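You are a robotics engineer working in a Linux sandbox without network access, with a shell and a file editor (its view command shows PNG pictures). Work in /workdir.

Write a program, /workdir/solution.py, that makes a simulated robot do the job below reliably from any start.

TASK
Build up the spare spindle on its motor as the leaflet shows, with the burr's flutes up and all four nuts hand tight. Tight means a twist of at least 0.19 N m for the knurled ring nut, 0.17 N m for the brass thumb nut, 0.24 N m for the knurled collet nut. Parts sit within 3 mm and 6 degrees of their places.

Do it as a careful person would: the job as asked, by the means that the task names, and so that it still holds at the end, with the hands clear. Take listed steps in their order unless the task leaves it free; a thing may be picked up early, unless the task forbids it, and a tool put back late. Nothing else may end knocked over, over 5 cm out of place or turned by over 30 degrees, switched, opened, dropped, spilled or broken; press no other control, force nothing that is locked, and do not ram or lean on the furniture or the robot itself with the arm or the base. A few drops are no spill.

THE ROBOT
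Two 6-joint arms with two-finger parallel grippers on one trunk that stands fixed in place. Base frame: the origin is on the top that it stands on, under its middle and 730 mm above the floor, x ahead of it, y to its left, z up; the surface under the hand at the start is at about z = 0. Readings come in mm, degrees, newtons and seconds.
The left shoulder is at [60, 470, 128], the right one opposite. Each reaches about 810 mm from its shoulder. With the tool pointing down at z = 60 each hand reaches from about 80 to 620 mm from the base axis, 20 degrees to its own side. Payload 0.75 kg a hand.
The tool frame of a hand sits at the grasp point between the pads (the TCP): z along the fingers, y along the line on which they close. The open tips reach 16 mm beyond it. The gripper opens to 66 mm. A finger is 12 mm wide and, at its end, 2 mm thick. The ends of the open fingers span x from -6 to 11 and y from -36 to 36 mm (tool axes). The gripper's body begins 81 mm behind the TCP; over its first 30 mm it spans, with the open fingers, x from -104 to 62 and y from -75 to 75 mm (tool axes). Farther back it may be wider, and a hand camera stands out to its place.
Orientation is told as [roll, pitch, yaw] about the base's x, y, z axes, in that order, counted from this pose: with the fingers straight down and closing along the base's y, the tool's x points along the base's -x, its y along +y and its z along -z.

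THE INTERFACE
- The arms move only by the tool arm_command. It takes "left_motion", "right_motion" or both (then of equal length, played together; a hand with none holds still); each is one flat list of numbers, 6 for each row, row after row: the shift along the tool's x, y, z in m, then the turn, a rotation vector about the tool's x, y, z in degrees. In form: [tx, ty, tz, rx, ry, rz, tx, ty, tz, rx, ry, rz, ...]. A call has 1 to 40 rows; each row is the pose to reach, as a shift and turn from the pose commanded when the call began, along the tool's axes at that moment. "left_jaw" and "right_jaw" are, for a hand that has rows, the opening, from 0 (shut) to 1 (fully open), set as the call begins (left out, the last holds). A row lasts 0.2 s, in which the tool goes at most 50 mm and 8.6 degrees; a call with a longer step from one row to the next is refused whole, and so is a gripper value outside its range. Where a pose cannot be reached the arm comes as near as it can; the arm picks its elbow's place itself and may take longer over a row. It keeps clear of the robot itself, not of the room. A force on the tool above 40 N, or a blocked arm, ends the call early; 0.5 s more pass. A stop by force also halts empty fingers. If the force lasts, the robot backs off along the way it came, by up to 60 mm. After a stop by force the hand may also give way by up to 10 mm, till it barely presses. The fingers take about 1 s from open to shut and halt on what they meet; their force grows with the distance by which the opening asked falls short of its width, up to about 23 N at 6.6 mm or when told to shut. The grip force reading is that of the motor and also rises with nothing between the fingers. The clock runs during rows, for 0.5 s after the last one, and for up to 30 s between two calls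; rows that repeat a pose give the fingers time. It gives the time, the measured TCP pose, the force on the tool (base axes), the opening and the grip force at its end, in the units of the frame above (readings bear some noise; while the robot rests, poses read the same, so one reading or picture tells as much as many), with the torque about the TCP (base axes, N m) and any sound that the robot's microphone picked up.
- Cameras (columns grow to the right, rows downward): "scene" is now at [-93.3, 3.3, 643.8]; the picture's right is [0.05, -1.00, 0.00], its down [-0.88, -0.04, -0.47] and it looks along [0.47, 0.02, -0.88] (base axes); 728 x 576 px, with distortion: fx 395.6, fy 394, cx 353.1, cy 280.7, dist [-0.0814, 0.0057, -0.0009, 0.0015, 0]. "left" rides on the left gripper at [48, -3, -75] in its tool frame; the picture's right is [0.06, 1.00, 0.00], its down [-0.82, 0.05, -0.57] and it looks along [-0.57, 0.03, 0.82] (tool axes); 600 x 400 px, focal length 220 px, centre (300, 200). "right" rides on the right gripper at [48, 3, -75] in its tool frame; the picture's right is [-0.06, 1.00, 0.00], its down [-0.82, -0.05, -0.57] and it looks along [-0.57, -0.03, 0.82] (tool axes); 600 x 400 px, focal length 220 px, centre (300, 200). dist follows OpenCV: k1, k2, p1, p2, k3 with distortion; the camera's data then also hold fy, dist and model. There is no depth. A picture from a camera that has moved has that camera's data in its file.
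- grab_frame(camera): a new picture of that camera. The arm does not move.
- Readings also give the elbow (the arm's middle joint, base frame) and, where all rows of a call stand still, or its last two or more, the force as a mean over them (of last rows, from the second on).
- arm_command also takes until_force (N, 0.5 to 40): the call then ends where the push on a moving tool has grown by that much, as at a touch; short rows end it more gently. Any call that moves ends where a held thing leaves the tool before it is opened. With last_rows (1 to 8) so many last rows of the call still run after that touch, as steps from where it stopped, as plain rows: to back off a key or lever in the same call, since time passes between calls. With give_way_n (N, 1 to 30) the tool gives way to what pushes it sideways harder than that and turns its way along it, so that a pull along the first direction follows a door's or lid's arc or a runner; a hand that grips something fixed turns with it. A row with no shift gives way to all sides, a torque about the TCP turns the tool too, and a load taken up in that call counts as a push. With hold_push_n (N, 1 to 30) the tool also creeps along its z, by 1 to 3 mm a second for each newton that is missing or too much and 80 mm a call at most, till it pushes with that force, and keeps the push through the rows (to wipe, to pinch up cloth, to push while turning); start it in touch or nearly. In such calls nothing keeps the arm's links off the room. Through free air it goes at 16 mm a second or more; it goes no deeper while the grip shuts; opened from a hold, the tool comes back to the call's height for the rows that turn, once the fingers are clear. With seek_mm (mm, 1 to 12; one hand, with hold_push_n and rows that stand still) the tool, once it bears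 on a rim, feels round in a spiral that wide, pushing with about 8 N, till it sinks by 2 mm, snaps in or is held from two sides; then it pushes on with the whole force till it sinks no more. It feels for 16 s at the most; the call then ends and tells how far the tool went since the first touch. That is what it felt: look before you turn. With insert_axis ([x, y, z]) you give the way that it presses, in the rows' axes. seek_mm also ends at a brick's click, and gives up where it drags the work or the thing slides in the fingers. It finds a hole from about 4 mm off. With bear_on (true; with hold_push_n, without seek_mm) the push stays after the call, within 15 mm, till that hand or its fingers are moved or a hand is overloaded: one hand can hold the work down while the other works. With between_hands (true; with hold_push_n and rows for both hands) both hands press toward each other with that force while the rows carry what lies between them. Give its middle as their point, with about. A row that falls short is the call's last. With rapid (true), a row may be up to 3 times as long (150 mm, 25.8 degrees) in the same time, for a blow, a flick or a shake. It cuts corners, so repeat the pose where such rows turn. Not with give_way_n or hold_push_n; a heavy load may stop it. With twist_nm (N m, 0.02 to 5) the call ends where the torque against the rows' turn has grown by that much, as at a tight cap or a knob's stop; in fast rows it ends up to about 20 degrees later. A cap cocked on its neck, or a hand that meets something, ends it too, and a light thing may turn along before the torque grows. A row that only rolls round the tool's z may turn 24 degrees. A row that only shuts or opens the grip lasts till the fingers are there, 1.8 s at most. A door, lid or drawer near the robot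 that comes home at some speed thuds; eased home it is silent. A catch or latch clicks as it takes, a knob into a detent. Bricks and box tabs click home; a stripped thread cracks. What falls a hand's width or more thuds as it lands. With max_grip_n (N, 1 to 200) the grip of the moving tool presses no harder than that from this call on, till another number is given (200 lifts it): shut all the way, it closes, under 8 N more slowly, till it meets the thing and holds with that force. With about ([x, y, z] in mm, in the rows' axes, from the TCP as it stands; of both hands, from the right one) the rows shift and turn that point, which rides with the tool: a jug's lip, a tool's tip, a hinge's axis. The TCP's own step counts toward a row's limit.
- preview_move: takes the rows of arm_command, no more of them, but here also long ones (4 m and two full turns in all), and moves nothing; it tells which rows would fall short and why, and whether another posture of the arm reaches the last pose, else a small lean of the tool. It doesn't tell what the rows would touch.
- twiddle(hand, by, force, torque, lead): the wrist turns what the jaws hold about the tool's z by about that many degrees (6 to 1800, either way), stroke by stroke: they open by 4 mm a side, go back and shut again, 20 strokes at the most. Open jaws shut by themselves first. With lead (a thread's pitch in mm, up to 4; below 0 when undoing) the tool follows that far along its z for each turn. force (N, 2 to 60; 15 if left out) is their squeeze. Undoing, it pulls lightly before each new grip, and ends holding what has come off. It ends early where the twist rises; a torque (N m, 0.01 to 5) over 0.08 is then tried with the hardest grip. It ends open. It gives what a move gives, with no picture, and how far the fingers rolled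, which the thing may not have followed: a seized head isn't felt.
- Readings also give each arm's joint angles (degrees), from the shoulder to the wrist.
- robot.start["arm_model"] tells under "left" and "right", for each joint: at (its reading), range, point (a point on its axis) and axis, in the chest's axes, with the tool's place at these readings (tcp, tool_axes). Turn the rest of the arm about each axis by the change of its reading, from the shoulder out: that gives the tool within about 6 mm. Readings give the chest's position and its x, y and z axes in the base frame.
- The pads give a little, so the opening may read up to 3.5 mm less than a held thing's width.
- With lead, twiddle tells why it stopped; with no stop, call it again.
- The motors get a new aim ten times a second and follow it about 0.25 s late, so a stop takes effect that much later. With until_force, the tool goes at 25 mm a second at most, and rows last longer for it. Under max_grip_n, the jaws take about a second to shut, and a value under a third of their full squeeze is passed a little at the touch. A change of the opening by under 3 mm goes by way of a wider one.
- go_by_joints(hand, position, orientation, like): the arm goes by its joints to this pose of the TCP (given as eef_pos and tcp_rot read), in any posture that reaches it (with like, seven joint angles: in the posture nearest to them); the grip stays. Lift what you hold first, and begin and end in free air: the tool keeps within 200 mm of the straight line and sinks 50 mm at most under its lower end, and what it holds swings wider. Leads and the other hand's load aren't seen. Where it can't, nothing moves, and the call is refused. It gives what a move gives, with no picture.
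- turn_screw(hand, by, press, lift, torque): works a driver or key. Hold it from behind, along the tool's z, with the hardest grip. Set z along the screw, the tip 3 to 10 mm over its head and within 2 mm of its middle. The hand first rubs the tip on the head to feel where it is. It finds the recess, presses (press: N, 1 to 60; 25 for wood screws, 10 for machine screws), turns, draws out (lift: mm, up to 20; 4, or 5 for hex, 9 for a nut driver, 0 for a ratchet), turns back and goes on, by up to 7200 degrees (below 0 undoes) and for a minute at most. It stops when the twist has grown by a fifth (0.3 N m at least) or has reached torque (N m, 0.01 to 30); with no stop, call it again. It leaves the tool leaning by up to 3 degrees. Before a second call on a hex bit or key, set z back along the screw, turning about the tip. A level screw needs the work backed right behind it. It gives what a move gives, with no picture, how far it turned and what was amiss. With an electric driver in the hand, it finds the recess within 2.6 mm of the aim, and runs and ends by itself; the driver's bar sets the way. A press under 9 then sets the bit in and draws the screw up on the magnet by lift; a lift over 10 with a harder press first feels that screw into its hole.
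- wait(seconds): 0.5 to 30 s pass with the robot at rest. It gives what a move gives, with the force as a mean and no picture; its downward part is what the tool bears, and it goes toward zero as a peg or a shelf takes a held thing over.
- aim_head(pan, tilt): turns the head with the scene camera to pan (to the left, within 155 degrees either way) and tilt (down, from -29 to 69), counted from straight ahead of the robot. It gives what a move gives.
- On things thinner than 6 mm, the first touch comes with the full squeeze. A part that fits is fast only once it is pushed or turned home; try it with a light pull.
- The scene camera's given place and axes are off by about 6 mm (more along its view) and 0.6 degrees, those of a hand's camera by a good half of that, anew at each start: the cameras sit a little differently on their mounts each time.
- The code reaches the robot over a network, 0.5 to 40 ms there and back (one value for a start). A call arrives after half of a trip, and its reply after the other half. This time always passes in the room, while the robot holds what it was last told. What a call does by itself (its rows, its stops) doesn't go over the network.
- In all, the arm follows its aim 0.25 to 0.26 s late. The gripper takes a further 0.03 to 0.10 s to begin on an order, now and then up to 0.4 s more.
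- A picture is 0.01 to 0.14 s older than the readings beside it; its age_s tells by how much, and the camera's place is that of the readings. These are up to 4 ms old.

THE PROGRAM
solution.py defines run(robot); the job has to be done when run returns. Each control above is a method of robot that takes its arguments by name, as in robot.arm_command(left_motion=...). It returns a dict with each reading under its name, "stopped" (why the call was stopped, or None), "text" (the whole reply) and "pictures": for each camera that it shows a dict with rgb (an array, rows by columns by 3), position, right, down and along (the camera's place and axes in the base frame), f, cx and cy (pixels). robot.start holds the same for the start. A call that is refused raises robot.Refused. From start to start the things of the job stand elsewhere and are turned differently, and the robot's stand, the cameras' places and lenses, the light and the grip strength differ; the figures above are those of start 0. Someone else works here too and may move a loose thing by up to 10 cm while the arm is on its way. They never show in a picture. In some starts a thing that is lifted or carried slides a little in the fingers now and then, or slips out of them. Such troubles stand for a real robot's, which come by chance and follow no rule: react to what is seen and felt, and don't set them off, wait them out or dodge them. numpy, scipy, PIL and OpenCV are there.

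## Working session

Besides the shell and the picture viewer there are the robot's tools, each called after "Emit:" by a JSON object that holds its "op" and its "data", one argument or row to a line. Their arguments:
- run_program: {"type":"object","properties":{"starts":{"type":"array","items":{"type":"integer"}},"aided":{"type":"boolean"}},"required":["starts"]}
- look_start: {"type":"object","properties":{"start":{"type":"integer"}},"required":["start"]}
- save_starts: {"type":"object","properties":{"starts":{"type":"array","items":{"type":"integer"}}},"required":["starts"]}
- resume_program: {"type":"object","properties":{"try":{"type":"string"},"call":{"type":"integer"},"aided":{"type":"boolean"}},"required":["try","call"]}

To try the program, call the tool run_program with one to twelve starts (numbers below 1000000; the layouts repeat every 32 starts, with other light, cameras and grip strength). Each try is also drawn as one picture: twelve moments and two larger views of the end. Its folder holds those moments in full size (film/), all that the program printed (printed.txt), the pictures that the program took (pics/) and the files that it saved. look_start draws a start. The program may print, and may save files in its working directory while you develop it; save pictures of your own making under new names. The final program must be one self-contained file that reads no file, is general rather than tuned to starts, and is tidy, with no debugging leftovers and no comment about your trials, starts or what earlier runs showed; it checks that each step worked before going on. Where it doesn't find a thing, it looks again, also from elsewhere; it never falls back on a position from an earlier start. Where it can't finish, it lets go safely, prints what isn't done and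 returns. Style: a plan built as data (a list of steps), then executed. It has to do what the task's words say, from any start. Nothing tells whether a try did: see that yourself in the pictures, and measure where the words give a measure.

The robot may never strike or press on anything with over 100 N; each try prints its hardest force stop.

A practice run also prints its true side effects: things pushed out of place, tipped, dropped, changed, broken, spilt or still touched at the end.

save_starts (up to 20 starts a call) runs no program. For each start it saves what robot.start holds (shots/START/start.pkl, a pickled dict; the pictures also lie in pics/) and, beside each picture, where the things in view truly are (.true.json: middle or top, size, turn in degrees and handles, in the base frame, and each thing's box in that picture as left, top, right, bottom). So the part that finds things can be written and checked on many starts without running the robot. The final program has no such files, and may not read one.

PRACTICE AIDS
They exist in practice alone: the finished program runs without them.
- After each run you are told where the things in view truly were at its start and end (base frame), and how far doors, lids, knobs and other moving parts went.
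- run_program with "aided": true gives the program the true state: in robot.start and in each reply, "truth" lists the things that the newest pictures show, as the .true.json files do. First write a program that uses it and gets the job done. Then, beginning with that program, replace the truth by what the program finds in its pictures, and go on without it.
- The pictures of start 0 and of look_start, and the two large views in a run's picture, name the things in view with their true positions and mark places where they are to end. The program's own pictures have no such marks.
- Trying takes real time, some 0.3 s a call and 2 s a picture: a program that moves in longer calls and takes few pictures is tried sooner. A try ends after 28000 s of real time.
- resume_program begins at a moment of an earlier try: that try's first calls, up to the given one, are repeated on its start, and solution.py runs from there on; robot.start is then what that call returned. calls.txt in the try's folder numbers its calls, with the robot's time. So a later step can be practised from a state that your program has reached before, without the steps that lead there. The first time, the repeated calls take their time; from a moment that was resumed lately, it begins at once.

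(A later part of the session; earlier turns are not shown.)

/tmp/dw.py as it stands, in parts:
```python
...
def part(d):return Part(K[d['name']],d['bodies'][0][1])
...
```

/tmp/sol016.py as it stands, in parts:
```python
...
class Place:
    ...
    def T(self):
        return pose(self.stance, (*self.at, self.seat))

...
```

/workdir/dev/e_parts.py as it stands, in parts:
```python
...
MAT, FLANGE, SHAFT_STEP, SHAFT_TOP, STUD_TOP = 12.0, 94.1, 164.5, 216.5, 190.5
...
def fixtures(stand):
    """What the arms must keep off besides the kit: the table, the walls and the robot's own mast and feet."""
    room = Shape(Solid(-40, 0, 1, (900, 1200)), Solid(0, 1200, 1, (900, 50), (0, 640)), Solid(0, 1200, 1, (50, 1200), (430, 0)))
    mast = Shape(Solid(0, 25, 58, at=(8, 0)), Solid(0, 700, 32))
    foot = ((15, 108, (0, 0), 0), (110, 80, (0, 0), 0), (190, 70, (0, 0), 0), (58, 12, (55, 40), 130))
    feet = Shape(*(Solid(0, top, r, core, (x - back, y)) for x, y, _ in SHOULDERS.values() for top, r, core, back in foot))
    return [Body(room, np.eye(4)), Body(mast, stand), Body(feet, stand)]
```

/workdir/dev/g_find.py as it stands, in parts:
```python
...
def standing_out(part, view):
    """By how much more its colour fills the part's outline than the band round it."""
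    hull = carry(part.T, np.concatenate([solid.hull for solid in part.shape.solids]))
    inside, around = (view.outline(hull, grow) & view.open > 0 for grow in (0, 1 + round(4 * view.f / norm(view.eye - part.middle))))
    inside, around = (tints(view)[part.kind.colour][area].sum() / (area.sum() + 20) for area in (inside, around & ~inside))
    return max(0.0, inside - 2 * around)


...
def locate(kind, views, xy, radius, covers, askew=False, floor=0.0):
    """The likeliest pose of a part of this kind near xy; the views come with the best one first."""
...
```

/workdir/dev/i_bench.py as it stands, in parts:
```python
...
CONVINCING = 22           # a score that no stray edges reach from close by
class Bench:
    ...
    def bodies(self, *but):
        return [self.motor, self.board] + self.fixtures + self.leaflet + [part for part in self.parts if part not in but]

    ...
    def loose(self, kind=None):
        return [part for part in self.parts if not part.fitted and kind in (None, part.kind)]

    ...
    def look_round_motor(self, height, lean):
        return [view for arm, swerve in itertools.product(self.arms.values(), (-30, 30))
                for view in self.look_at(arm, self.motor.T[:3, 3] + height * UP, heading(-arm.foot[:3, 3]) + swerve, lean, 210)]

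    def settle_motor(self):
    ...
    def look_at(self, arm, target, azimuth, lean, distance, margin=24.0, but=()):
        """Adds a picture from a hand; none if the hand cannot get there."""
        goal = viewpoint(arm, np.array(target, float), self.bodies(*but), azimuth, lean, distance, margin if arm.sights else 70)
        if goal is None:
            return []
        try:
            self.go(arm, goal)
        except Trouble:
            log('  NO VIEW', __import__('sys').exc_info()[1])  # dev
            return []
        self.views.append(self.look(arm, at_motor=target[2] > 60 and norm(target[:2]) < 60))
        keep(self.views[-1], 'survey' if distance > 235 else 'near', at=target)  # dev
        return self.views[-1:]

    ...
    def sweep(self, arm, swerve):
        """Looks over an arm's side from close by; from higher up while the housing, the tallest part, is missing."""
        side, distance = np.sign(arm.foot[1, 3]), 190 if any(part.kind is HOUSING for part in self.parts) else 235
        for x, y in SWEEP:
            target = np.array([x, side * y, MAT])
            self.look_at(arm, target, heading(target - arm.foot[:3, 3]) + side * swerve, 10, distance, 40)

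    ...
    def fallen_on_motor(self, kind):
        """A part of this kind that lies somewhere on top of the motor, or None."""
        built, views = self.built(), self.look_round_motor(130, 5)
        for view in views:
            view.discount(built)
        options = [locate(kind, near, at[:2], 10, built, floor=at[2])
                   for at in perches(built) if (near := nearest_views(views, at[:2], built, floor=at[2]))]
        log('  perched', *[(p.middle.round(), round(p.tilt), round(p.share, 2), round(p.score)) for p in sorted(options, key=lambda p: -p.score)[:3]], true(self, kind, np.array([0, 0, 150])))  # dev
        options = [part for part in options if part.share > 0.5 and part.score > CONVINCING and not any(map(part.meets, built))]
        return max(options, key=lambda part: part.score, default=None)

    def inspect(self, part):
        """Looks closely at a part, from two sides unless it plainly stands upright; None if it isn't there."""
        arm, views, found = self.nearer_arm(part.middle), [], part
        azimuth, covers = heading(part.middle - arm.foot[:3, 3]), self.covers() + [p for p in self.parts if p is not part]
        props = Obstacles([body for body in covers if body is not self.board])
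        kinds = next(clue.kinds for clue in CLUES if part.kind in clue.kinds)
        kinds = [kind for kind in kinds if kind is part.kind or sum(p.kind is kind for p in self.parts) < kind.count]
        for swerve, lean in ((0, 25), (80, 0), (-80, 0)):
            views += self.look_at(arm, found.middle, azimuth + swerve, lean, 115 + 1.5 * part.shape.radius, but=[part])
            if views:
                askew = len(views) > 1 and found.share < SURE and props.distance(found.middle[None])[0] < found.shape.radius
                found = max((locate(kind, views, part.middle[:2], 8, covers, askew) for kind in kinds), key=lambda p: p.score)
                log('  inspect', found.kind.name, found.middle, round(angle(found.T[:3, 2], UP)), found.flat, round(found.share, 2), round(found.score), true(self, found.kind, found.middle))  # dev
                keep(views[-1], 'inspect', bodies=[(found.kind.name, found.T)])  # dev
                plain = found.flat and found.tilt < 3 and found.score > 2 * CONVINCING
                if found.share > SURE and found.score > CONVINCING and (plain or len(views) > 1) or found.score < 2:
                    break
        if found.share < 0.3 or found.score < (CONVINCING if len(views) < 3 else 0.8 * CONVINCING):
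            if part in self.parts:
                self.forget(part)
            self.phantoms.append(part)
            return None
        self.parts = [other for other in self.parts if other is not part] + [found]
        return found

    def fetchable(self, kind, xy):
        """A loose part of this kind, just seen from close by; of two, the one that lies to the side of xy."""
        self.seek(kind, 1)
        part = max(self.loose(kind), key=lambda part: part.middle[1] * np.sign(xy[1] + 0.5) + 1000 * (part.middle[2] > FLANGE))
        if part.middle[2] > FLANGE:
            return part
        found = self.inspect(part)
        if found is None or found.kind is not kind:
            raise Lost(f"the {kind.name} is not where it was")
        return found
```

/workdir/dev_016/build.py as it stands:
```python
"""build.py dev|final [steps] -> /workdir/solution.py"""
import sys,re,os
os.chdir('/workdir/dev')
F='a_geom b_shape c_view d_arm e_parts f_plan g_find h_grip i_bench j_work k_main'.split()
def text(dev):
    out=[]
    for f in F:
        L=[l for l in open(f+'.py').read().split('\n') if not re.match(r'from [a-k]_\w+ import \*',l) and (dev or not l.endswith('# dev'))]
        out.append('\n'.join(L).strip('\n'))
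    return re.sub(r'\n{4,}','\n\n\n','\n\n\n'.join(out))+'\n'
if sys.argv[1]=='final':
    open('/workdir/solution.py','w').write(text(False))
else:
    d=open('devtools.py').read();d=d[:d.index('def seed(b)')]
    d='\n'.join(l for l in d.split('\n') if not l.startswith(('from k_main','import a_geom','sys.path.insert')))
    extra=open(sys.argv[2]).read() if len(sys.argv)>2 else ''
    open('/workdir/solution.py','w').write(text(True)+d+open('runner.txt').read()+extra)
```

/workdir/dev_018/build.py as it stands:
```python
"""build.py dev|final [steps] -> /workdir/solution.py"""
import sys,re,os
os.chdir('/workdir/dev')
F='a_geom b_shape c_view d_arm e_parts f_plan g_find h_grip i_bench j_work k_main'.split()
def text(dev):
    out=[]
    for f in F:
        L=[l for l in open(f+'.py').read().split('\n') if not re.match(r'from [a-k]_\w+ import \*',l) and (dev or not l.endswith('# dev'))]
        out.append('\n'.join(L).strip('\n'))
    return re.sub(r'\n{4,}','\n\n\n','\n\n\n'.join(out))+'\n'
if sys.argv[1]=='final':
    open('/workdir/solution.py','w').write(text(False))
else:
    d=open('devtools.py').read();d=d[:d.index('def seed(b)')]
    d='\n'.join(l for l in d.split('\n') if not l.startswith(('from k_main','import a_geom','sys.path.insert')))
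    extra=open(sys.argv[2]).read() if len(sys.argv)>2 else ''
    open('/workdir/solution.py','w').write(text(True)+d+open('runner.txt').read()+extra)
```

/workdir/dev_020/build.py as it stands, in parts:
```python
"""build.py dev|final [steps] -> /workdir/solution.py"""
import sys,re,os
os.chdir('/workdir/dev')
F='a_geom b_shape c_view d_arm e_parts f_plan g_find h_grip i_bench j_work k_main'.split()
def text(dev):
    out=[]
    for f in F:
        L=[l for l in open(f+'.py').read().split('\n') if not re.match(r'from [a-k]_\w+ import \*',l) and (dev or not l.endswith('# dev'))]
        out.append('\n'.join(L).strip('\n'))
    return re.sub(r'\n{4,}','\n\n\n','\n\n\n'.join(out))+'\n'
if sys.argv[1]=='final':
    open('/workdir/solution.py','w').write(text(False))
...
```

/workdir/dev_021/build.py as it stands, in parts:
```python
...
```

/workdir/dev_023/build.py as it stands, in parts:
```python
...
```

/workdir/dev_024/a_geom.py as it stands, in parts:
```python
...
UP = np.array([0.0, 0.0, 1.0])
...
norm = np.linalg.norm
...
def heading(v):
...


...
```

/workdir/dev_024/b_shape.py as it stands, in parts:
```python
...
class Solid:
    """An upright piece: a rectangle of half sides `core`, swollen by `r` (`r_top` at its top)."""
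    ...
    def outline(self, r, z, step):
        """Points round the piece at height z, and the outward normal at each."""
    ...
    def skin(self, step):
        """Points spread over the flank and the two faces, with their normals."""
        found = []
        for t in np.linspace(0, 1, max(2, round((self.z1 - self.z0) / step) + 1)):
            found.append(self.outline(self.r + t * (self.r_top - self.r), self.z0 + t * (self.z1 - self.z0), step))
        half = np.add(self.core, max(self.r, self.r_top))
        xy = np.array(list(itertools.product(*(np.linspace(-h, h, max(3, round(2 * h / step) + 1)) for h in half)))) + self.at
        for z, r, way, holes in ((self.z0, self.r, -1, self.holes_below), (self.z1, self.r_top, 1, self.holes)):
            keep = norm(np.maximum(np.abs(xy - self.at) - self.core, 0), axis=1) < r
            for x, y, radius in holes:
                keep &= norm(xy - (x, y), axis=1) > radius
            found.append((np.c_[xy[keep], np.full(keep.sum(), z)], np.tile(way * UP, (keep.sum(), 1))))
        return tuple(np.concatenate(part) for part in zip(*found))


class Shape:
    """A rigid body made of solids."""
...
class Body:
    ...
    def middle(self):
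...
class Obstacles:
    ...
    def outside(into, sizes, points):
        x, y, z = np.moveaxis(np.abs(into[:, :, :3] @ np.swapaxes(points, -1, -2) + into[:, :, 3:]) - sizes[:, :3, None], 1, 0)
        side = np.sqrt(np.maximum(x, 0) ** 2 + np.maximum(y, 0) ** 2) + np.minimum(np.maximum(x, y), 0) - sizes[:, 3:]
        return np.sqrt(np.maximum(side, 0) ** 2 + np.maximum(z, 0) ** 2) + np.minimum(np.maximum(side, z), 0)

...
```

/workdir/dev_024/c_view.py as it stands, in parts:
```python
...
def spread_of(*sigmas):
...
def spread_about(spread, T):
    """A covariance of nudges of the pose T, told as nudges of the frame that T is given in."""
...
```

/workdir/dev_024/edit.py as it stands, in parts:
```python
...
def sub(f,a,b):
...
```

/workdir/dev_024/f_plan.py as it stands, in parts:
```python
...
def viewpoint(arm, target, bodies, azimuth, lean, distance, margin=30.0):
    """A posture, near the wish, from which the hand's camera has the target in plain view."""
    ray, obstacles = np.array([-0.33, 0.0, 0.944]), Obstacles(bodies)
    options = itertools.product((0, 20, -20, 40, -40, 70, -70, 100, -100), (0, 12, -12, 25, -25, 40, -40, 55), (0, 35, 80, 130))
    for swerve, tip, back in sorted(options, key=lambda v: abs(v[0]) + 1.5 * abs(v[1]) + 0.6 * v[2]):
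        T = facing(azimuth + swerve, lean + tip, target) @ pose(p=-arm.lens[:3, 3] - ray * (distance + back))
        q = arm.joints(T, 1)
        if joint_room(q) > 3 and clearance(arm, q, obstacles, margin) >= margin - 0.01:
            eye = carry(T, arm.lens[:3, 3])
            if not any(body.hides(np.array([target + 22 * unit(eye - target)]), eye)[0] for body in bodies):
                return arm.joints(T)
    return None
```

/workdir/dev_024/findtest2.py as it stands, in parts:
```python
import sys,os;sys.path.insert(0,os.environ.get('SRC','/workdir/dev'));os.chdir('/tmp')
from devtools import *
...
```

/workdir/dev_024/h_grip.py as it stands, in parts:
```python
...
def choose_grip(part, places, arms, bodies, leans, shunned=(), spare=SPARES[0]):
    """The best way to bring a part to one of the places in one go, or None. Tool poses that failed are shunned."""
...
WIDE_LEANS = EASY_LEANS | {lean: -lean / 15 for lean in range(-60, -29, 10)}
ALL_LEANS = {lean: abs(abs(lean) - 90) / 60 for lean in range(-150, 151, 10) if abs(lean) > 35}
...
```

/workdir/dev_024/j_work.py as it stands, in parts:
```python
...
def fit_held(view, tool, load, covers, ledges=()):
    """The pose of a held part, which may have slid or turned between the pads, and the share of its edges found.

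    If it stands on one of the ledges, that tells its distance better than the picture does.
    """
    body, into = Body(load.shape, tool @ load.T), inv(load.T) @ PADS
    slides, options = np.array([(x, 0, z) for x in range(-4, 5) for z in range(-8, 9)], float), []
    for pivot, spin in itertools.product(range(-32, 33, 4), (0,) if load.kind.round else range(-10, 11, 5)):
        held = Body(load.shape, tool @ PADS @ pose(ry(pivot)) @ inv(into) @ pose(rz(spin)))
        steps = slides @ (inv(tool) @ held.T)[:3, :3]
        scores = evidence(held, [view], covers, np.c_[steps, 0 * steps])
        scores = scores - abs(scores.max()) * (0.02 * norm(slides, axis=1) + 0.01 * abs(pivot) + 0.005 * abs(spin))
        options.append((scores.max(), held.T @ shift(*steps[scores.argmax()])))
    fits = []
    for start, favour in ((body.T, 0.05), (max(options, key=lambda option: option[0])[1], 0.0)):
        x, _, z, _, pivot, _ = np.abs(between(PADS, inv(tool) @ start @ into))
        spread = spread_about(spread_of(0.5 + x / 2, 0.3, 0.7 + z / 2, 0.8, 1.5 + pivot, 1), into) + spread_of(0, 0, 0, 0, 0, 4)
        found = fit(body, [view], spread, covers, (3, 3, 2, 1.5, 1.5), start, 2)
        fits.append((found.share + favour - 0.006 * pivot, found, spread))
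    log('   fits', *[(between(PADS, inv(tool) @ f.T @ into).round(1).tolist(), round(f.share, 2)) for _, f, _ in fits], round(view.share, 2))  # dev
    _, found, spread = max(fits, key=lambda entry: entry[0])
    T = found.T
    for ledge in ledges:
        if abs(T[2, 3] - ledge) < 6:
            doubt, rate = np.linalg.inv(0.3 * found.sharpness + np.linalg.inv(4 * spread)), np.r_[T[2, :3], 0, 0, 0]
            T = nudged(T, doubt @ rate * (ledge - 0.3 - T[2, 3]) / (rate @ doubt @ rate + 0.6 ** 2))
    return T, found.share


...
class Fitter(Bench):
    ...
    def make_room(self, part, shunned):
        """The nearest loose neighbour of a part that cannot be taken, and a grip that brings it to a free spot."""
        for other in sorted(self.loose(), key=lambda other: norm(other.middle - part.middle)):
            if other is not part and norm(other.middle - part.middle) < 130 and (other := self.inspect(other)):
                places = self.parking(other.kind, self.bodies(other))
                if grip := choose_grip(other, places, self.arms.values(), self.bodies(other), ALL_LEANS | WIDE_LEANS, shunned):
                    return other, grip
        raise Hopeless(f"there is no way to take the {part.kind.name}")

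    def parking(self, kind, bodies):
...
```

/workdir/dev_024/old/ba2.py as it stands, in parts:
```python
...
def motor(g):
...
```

```bash
cd /workdir; cat dev/h_grip.py; sed -n 1,30p dev/a_geom.py
```

```text
from g_find import *

# ---------------------------------------------------------------- choosing a grip

BACK_OFF = 50.0           # from where the open hand looks at what it is about to take
LIFT = 26.0
SPARES = (14.0, 7.0)      # by which the jaws open wider than a part: as a rule, and in a tight spot
REACHES = (6, 4.5, 3, 1.5, 0, -1.5, -3)
FLIP = pose(ry(180))


def pinch(spin, lean, height, reach):
    """The tool's pose in a part's frame; the fingertips reach so far past the part's axis."""
    return facing(spin, lean, (0, 0, height)) @ shift(-min(2.0, abs(lean) / 10), 0, reach - TIP)


def opening_for(kind, spare=SPARES[0]):
    return min(JAW, kind.width + spare)


def strain(arm, T):
    """How awkward a tool pose is for an arm; infinite out of its reach."""
    q = arm.rough_joints(T)
    room = joint_room(q)
    if room < 3:
        return np.inf
    return (max(0, 42 - q[2]) / 7 + max(0, q[2] - 140) / 8 + max(0, 35 - q[4]) / 8 + max(0, 12 - room) / 8
            + abs(q[3]) / 45 + abs(q[5]) / 200 + max(0, abs(q[5]) - 100) / 20)


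@dataclass
class Place:
    """Where a part is to go, straight down from above. Heights are those of its foot."""
    at: tuple
    seat: float               # where it comes to rest
    ledges: tuple = ()        # where it may catch on its way, from the top down
    guide: float = 0.0        # the height on the part that has to be led best
    turns: range = range(0, 360, 10)      # by which it may be turned about its axis
    stance: np.ndarray = field(default_factory=lambda: np.eye(3))
    cost: float = 0.0
    base: Body = None         # what the place is on, if that may be pushed about

    def pose(self, spin=0.0, height=None):
        """The pose of a part there, on its seat or at another height."""
        T = pose(self.stance @ rz(spin), (*self.at, self.seat if height is None else height))
        return self.base.T @ T if self.base else T

    @property
    def top(self):
        return max(self.ledges, default=self.seat)


@dataclass
class Grip:
    """A way to take a part and to bring it to a place."""
    arm: Arm
    take: np.ndarray          # the tool's pose as it takes the part
    opening: float
    hold: np.ndarray          # the part's pose in the tool's frame
    place: Place
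    spin: float               # of the part at its place
    cost: float


def ways_to_put(arm, kind, hold, place):
    """The spins of a held part at a place that the arm can reach, each after its cost."""
    found = []
    for spin in place.turns:
        tool = place.pose(spin) @ inv(hold)
        if tool[2, 2] < 0 and (abs(tool[2, 1]) < 0.09 or not kind.round or place.stance[2, 2] > 0.7):
            found.append((max(strain(arm, tool), 0.8 * strain(arm, shift(z=place.top - place.seat + 16) @ tool)), spin))
    return [entry for entry in found if entry[0] < np.inf]


def best_put(arm, kind, hold, places, obstacles):
    """For a part that is held so, the best (cost, place, spin); None if there is no room at any."""
    best, gaps = None, (kind.width, opening_for(kind))
    ways = [(cost + place.cost, place, spin) for place in places for cost, spin in ways_to_put(arm, kind, hold, place)]
    for cost, place, spin in sorted(ways, key=lambda entry: entry[0])[:60]:
        if best and cost > best[0]:
            break
        tool = place.pose(spin, place.seat + 0.5) @ inv(hold)
        tips, rest = hand_room(arm, tool, gaps, obstacles)
        if tips > 0.8 and rest > 3:
            cost += max(0, 2.5 - tips) + max(0, 10 - rest) / 2
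            if best is None or cost < best[0]:
                cost += max(0, 3 - hand_room(arm, tool @ shift(z=-40), gaps[1:], obstacles)[1])
            if best is None or cost < best[0]:
                best = cost, place, spin
    return best


def pinches(part, arms, leans):
    """All pinches of a part that an arm can reach, as (cost, arm, the part's pose, spin, lean, height)."""
    kind, found = part.kind, []
    for T in [part.T] + [part.T @ shift(z=kind.shape.high[2]) @ FLIP] * kind.either_way:
        up = T[2, :3]
        first = heading(up) if norm(up[:2]) > 0.05 else 0 if not kind.round else -heading(T[:3, 0])
        for spin, lean in itertools.product(first + np.arange(0, 360, 15), leans):
            R = T[:3, :3] @ facing(spin, lean)[:3, :3]
            if R[2, 2] > -0.35 or abs(R[2, 1]) > 0.45:
                continue
            for arm, (rank, height) in itertools.product(arms, enumerate(kind.heights)):
                tool = T @ pinch(spin, lean, height, 4)
                if (cost := strain(arm, tool)) < np.inf:
                    cost = (max(cost, strain(arm, tool @ shift(z=-BACK_OFF)) - 1, strain(arm, shift(z=LIFT) @ tool) - 1)
                            + leans[lean] + 0.4 * rank
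                            + 8 * abs(R[2, 1]) + 3.4 * (1 + R[2, 2]))
                    found.append((cost, arm, T, spin, lean, height))
    return sorted((entry for entry in found if entry[0] < np.inf), key=lambda entry: entry[0])


def choose_grip(part, places, arms, bodies, leans, shunned=(), spare=SPARES[0]):
    """The best way to bring a part to one of the places in one go, or None. Tool poses that failed are shunned."""
    kind, best, puts = part.kind, None, {}
    gaps, obstacles, itself = (kind.width, opening_for(kind, spare)), Obstacles(bodies), Obstacles([part])
    least = min((place.cost for place in places), default=None)
    for cost, arm, T, spin, lean, height in pinches(part, arms, leans) if places else ():
        if best and cost + least + 0.5 > best.cost:
            break
        for reach in REACHES:
            hold = inv(pinch(spin, lean, height, reach))
            take = T @ inv(hold)
            key = arm.hand, lean, height, reach, round(spin) * (not kind.round)
            if puts.get(key, True) is None:
                continue
            if min(itself.room(cloud, take, 3) for cloud in hand_clouds(kind.width + 6)) < 2.0:
                continue
            tips, rest = hand_room(arm, take, gaps, obstacles)
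            if rest < 1.5 and reach == REACHES[0] and hand_room(arm, take @ shift(z=-9), gaps, obstacles)[1] < 3:
                break
            if tips < 1.0 or rest < 3 or min(hand_room(arm, take @ shift(z=-BACK_OFF), (JAW,), obstacles)) < 5:
                continue
            if min(min(hand_room(arm, take @ shift(z=-back), gaps[1:], obstacles)) for back in (12, 28)) < 1.0:
                continue
            if key not in puts:
                puts[key] = best_put(arm, kind, inv(pinch(spin * (not kind.round), lean, height, reach)), places, obstacles)
            if puts[key]:
                total = cost + puts[key][0] + (REACHES[0] - reach) / 4 + max(0, 1.8 - tips) + max(0, 10 - rest) / 2
                total += sum(max(0, 6 - norm(between(take, other)) / 10) for other in shunned)
                if best is None or total < best.cost:
                    if arm.refuses(take):
                        break
                    best = Grip(arm, take, gaps[1], hold, puts[key][1], puts[key][2] - spin * kind.round, total)
                if tips > 1.8:
                    break
    return best


def free_spots(kind, arms, bodies, count):
    """Level spots with room for a part and a hand, first those that suit all of these arms."""
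    obstacles, found, size = Obstacles(bodies), [], kind.shape.radius
    round_it = np.concatenate([r * level(np.arange(0, 360, 20)) for r in (0, size / 2, size + 10, size + 26)])
    spots_ = PLACES[30:-30:8, 50:-50:8].reshape(-1, 3)
    for part in (body for body in bodies if isinstance(body, Part)):
        spots_ = spots_[norm((spots_ - part.middle)[:, :2], axis=1) > size + part.shape.radius + 12]
    for at in spots_:
        if at[2] <= MAT and downhill(at[:2], size + 8) is None and obstacles.distance(at + 7 * UP + round_it).min() > 6:
            strains = [min(strain(arm, facing(heading(at - arm.foot[:3, 3]), lean, at + 25 * UP)) + lean / 25
                           for lean in (0, 25)) for arm in arms]
            crowding = max(0, 110 - obstacles.distance(at + [115 * UP])[0]) / 12
            found.append((np.minimum(strains, 7).sum() + crowding + (at[2] < MAT), at[:2]))
    chosen = []
    for _, xy in sorted(found, key=lambda entry: entry[0]):
        if len(chosen) < count and all(norm(xy - other) > 70 for other in chosen):
            chosen.append(xy)
    return chosen


def standing_places(kind, arms, bodies):
    """Places for a part on its foot: some for both arms, and one that is handy for each."""
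    spots_ = free_spots(kind, arms, bodies, 4) + [xy for arm in arms for xy in free_spots(kind, [arm], bodies, 1)]
    return [Place(tuple(xy), ground(xy[None])[0]) for xy in spots_]


def lying_places(kind, arms, bodies):
    """Places for a part on its side, with its top towards an arm, which can then stand it up."""
    places = []
    for arm in arms:
        for xy in free_spots(kind, [arm], bodies, 3):
            azimuth = heading(arm.foot[:2, 3] - xy)
            T = rested(kind.shape, tipped(azimuth, kind.lying) @ rz(azimuth), xy)
            places.append(Place(tuple(T[:2, 3]), T[2, 3], turns=range(0, 360, 10 if kind.round else 180), stance=T[:3, :3]))
    return places


EASY_LEANS = {lean: (abs(lean - 20) / 30) ** 2 for lean in range(-20, 71, 10)}
WIDE_LEANS = EASY_LEANS | {lean: -lean / 15 for lean in range(-60, -29, 10)}
ALL_LEANS = {lean: abs(abs(lean) - 90) / 60 for lean in range(-150, 151, 10) if abs(lean) > 35}
DETOUR = 5.0              # the cost of putting a part down on the way


def cheapest(*grips):
    return min(filter(None, grips), key=lambda grip: grip.cost, default=None)


def plan_grip(part, place, leans, arms, bodies, shunned=()):
    """The next grip that gets a part to its place: straight there, or first to where it can be taken better."""
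    kind = part.kind

    def direct(part, *more):
        return choose_grip(part, [place], arms, bodies, leans, *more)

    def standing_up(part, *more):
        return choose_grip(part, stops, arms, bodies, WIDE_LEANS, *more)

    def priced(places, *ways):
        """Those places from which the part can go on, with what that costs."""
        for stop in places:
            onward = cheapest(*(way(Part(kind, stop.pose())) for way in ways))
            stop.cost = DETOUR + onward.cost if onward else np.inf
        return [stop for stop in places if stop.cost < np.inf]

    stops = sides = None
    for spare in SPARES:
        best = direct(part, shunned, spare)
        if not best or best.cost > 10:
            stops = stops or priced(standing_places(kind, arms, bodies), direct)
            best = cheapest(best, standing_up(part, shunned, spare))
        if part.T[2, 2] < 0.9 and (not best or best.cost > 14):
            sides = sides or priced(lying_places(kind, arms, bodies), direct, standing_up)
            best = cheapest(best, choose_grip(part, sides, arms, bodies, ALL_LEANS, shunned, spare))
        if best:
            return best
    return None
"""Builds up the spare spindle on its motor, step by step as the leaflet shows.

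Every part is known by its shape. It is found in the pictures, fitted edge by edge,
picked up, measured again in the fingers and led to its place by eye and by feel.
Lengths are in mm and angles in degrees; a pose is a 4 x 4 matrix.
"""
import contextlib
import functools
import itertools
import math
from dataclasses import dataclass, field, replace

import cv2
import numpy as np
from scipy.spatial.transform import Rotation

# ---------------------------------------------------------------- poses

UP = np.array([0.0, 0.0, 1.0])
DOWN = np.diag([-1.0, 1.0, -1.0])
HANDS = ("left", "right")
norm = np.linalg.norm


def turn(vector):
    return cv2.Rodrigues(np.radians(np.asarray(vector, float)))[0]


def rx(angle):
    return turn((angle, 0, 0))
```

```bash
cd /workdir; python - <<'E'
import sys;sys.path.insert(0,'/workdir/dev')
from edit import *
sub('b_shape.py','''        xy = np.array(list(itertools.product(*(np.linspace(-h, h, max(3, round(2 * h / step) + 1)) for h in half)))) + self.at
''','''        spans = (np.linspace(-h, h, max(3, round(2 * h / step) + 1)) for h in half)
        xy = np.array(list(itertools.product(*spans))) + self.at
''')
sub('b_shape.py','''        x, y, z = np.moveaxis(np.abs(into[:, :, :3] @ np.swapaxes(points, -1, -2) + into[:, :, 3:]) - sizes[:, :3, None], 1, 0)
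''','''        within = into[:, :, :3] @ np.swapaxes(points, -1, -2) + into[:, :, 3:]
        x, y, z = np.moveaxis(np.abs(within) - sizes[:, :3, None], 1, 0)
''')
sub('e_parts.py','''    room = Shape(Solid(-40, 0, 1, (900, 1200)), Solid(0, 1200, 1, (900, 50), (0, 640)), Solid(0, 1200, 1, (50, 1200), (430, 0)))
''','''    room = Shape(Solid(-40, 0, 1, (900, 1200)),
                 Solid(0, 1200, 1, (900, 50), (0, 640)), Solid(0, 1200, 1, (50, 1200), (430, 0)))
''')
sub('f_plan.py','''    options = itertools.product((0, 20, -20, 40, -40, 70, -70, 100, -100), (0, 12, -12, 25, -25, 40, -40, 55), (0, 35, 80, 130))
''','''    swerves, tips = (0, 20, -20, 40, -40, 70, -70, 100, -100), (0, 12, -12, 25, -25, 40, -40, 55)
    options = itertools.product(swerves, tips, (0, 35, 80, 130))
''')
sub('g_find.py','''    inside, around = (view.outline(hull, grow) & view.open > 0 for grow in (0, 1 + round(4 * view.f / norm(view.eye - part.middle))))
''','''    band = 1 + round(4 * view.f / norm(view.eye - part.middle))
    inside, around = (view.outline(hull, grow) & view.open > 0 for grow in (0, band))
''')
sub('i_bench.py','''        return [view for arm, swerve in itertools.product(self.arms.values(), (-30, 30))
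                for view in self.look_at(arm, self.motor.T[:3, 3] + height * UP, heading(-arm.foot[:3, 3]) + swerve, lean, 210)]
''','''        target = self.motor.T[:3, 3] + height * UP
        return [view for arm, swerve in itertools.product(self.arms.values(), (-30, 30))
                for view in self.look_at(arm, target, heading(-arm.foot[:3, 3]) + swerve, lean, 210)]
''')
sub('i_bench.py','''        goal = viewpoint(arm, np.array(target, float), self.bodies(*but), azimuth, lean, distance, margin if arm.sights else 70)
''','''        target, margin = np.array(target, float), margin if arm.sights else 70
        goal = viewpoint(arm, target, self.bodies(*but), azimuth, lean, distance, margin)
''')
sub('i_bench.py','''        options = [part for part in options if part.share > 0.5 and part.score > CONVINCING and not any(map(part.meets, built))]
''','''        options = [part for part in options if part.share > 0.5 and part.score > CONVINCING
                   and not any(map(part.meets, built))]
''')
sub('i_bench.py','''                found = max((locate(kind, views, part.middle[:2], 8, covers, askew) for kind in kinds), key=lambda p: p.score)
''','''                options = [locate(kind, views, part.middle[:2], 8, covers, askew) for kind in kinds]
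                found = max(options, key=lambda option: option.score)
''')
sub('i_bench.py','''        part = max(self.loose(kind), key=lambda part: part.middle[1] * np.sign(xy[1] + 0.5) + 1000 * (part.middle[2] > FLANGE))
''','''        part = max(self.loose(kind), key=lambda part: (part.middle[2] > FLANGE, part.middle[1] * np.sign(xy[1] + 0.5)))
''')
sub('j_work.py','''        spread = spread_about(spread_of(0.5 + x / 2, 0.3, 0.7 + z / 2, 0.8, 1.5 + pivot, 1), into) + spread_of(0, 0, 0, 0, 0, 4)
''','''        in_pads = spread_of(0.5 + x / 2, 0.3, 0.7 + z / 2, 0.8, 1.5 + pivot, 1)
        spread = spread_about(in_pads, into) + spread_of(0, 0, 0, 0, 0, 4)
''')
sub('j_work.py','''                places = self.parking(other.kind, self.bodies(other))
                if grip := choose_grip(other, places, self.arms.values(), self.bodies(other), ALL_LEANS | WIDE_LEANS, shunned):
''','''                bodies, leans = self.bodies(other), ALL_LEANS | WIDE_LEANS
                if grip := choose_grip(other, self.parking(other.kind, bodies), self.arms.values(), bodies, leans, shunned):
''')
E
python dev/build.py final; python /tmp/lint.py | head -5; export OPENBLAS_NUM_THREADS=1; timeout 500 python dev/findtest2.py 024_start155 020_start120 024_start152 024_start146 020_start101 023_start46 024_start151 2>&1 | cut -c1-300; sed -n 195,222p dev/b_shape.py
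```

```text
unused def __post_init__
unused local edges step
unused local edges eye
attrs never read set()
2361 lines; longest 125 ; >125: 0
024_start155 25s 14 minscore 25
020_start120 21s 13 minscore 32 | MISSED el dowel [  73. -357.    4.] 90 unclear#[0, 1]
024_start152 25s 13 minscore 36 | MISSED el dowel [  73. -357.    4.] 90 unclear#[0]
024_start146 21s 14 minscore 21
020_start101 28s 14 minscore 24 | off humb nut 0->18 [ 1. -0.  1.]
023_start46 17s 14 minscore 29
024_start151 24s 14 minscore 31
        self.bunches = np.array([bunch[np.arange(size) % len(bunch)] for bunch in bunches])
        self.middles = self.bunches.mean(1)
        self.radii = norm(self.bunches - self.middles[:, None], axis=2).max(1)


class Obstacles:
    """The solids of some bodies, for asking how near things come to them."""

    def __init__(self, bodies):
        pairs = [(body, solid) for body in bodies for solid in body.shape.solids]
        self.into = np.array([inv(body.T @ shift(*s.at, (s.z0 + s.z1) / 2))[:3] for body, s in pairs])
        self.sizes = np.array([(*s.core, (s.z1 - s.z0) / 2, max(s.r, s.r_top)) for _, s in pairs])

    @staticmethod
    def outside(into, sizes, points):
        within = into[:, :, :3] @ np.swapaxes(points, -1, -2) + into[:, :, 3:]
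        x, y, z = np.moveaxis(np.abs(within) - sizes[:, :3, None], 1, 0)
        side = np.sqrt(np.maximum(x, 0) ** 2 + np.maximum(y, 0) ** 2) + np.minimum(np.maximum(x, y), 0) - sizes[:, 3:]
        return np.sqrt(np.maximum(side, 0) ** 2 + np.maximum(z, 0) ** 2) + np.minimum(np.maximum(side, z), 0)

    def distance(self, points):
        """How far each point is from the nearest solid (negative inside)."""
        return self.outside(self.into, self.sizes, points).min(0)

    def room(self, cloud, T, within=12.0):
        """How near a cloud at the pose T comes; more than `within` is not worked out."""
        into = self.into @ T
        rough = self.outside(into, self.sizes, cloud.middles)
```

```bash
cd /workdir; python dev/build.py dev; rm -rf dev_025; cp -r dev dev_025
```

```text
(no output)
```

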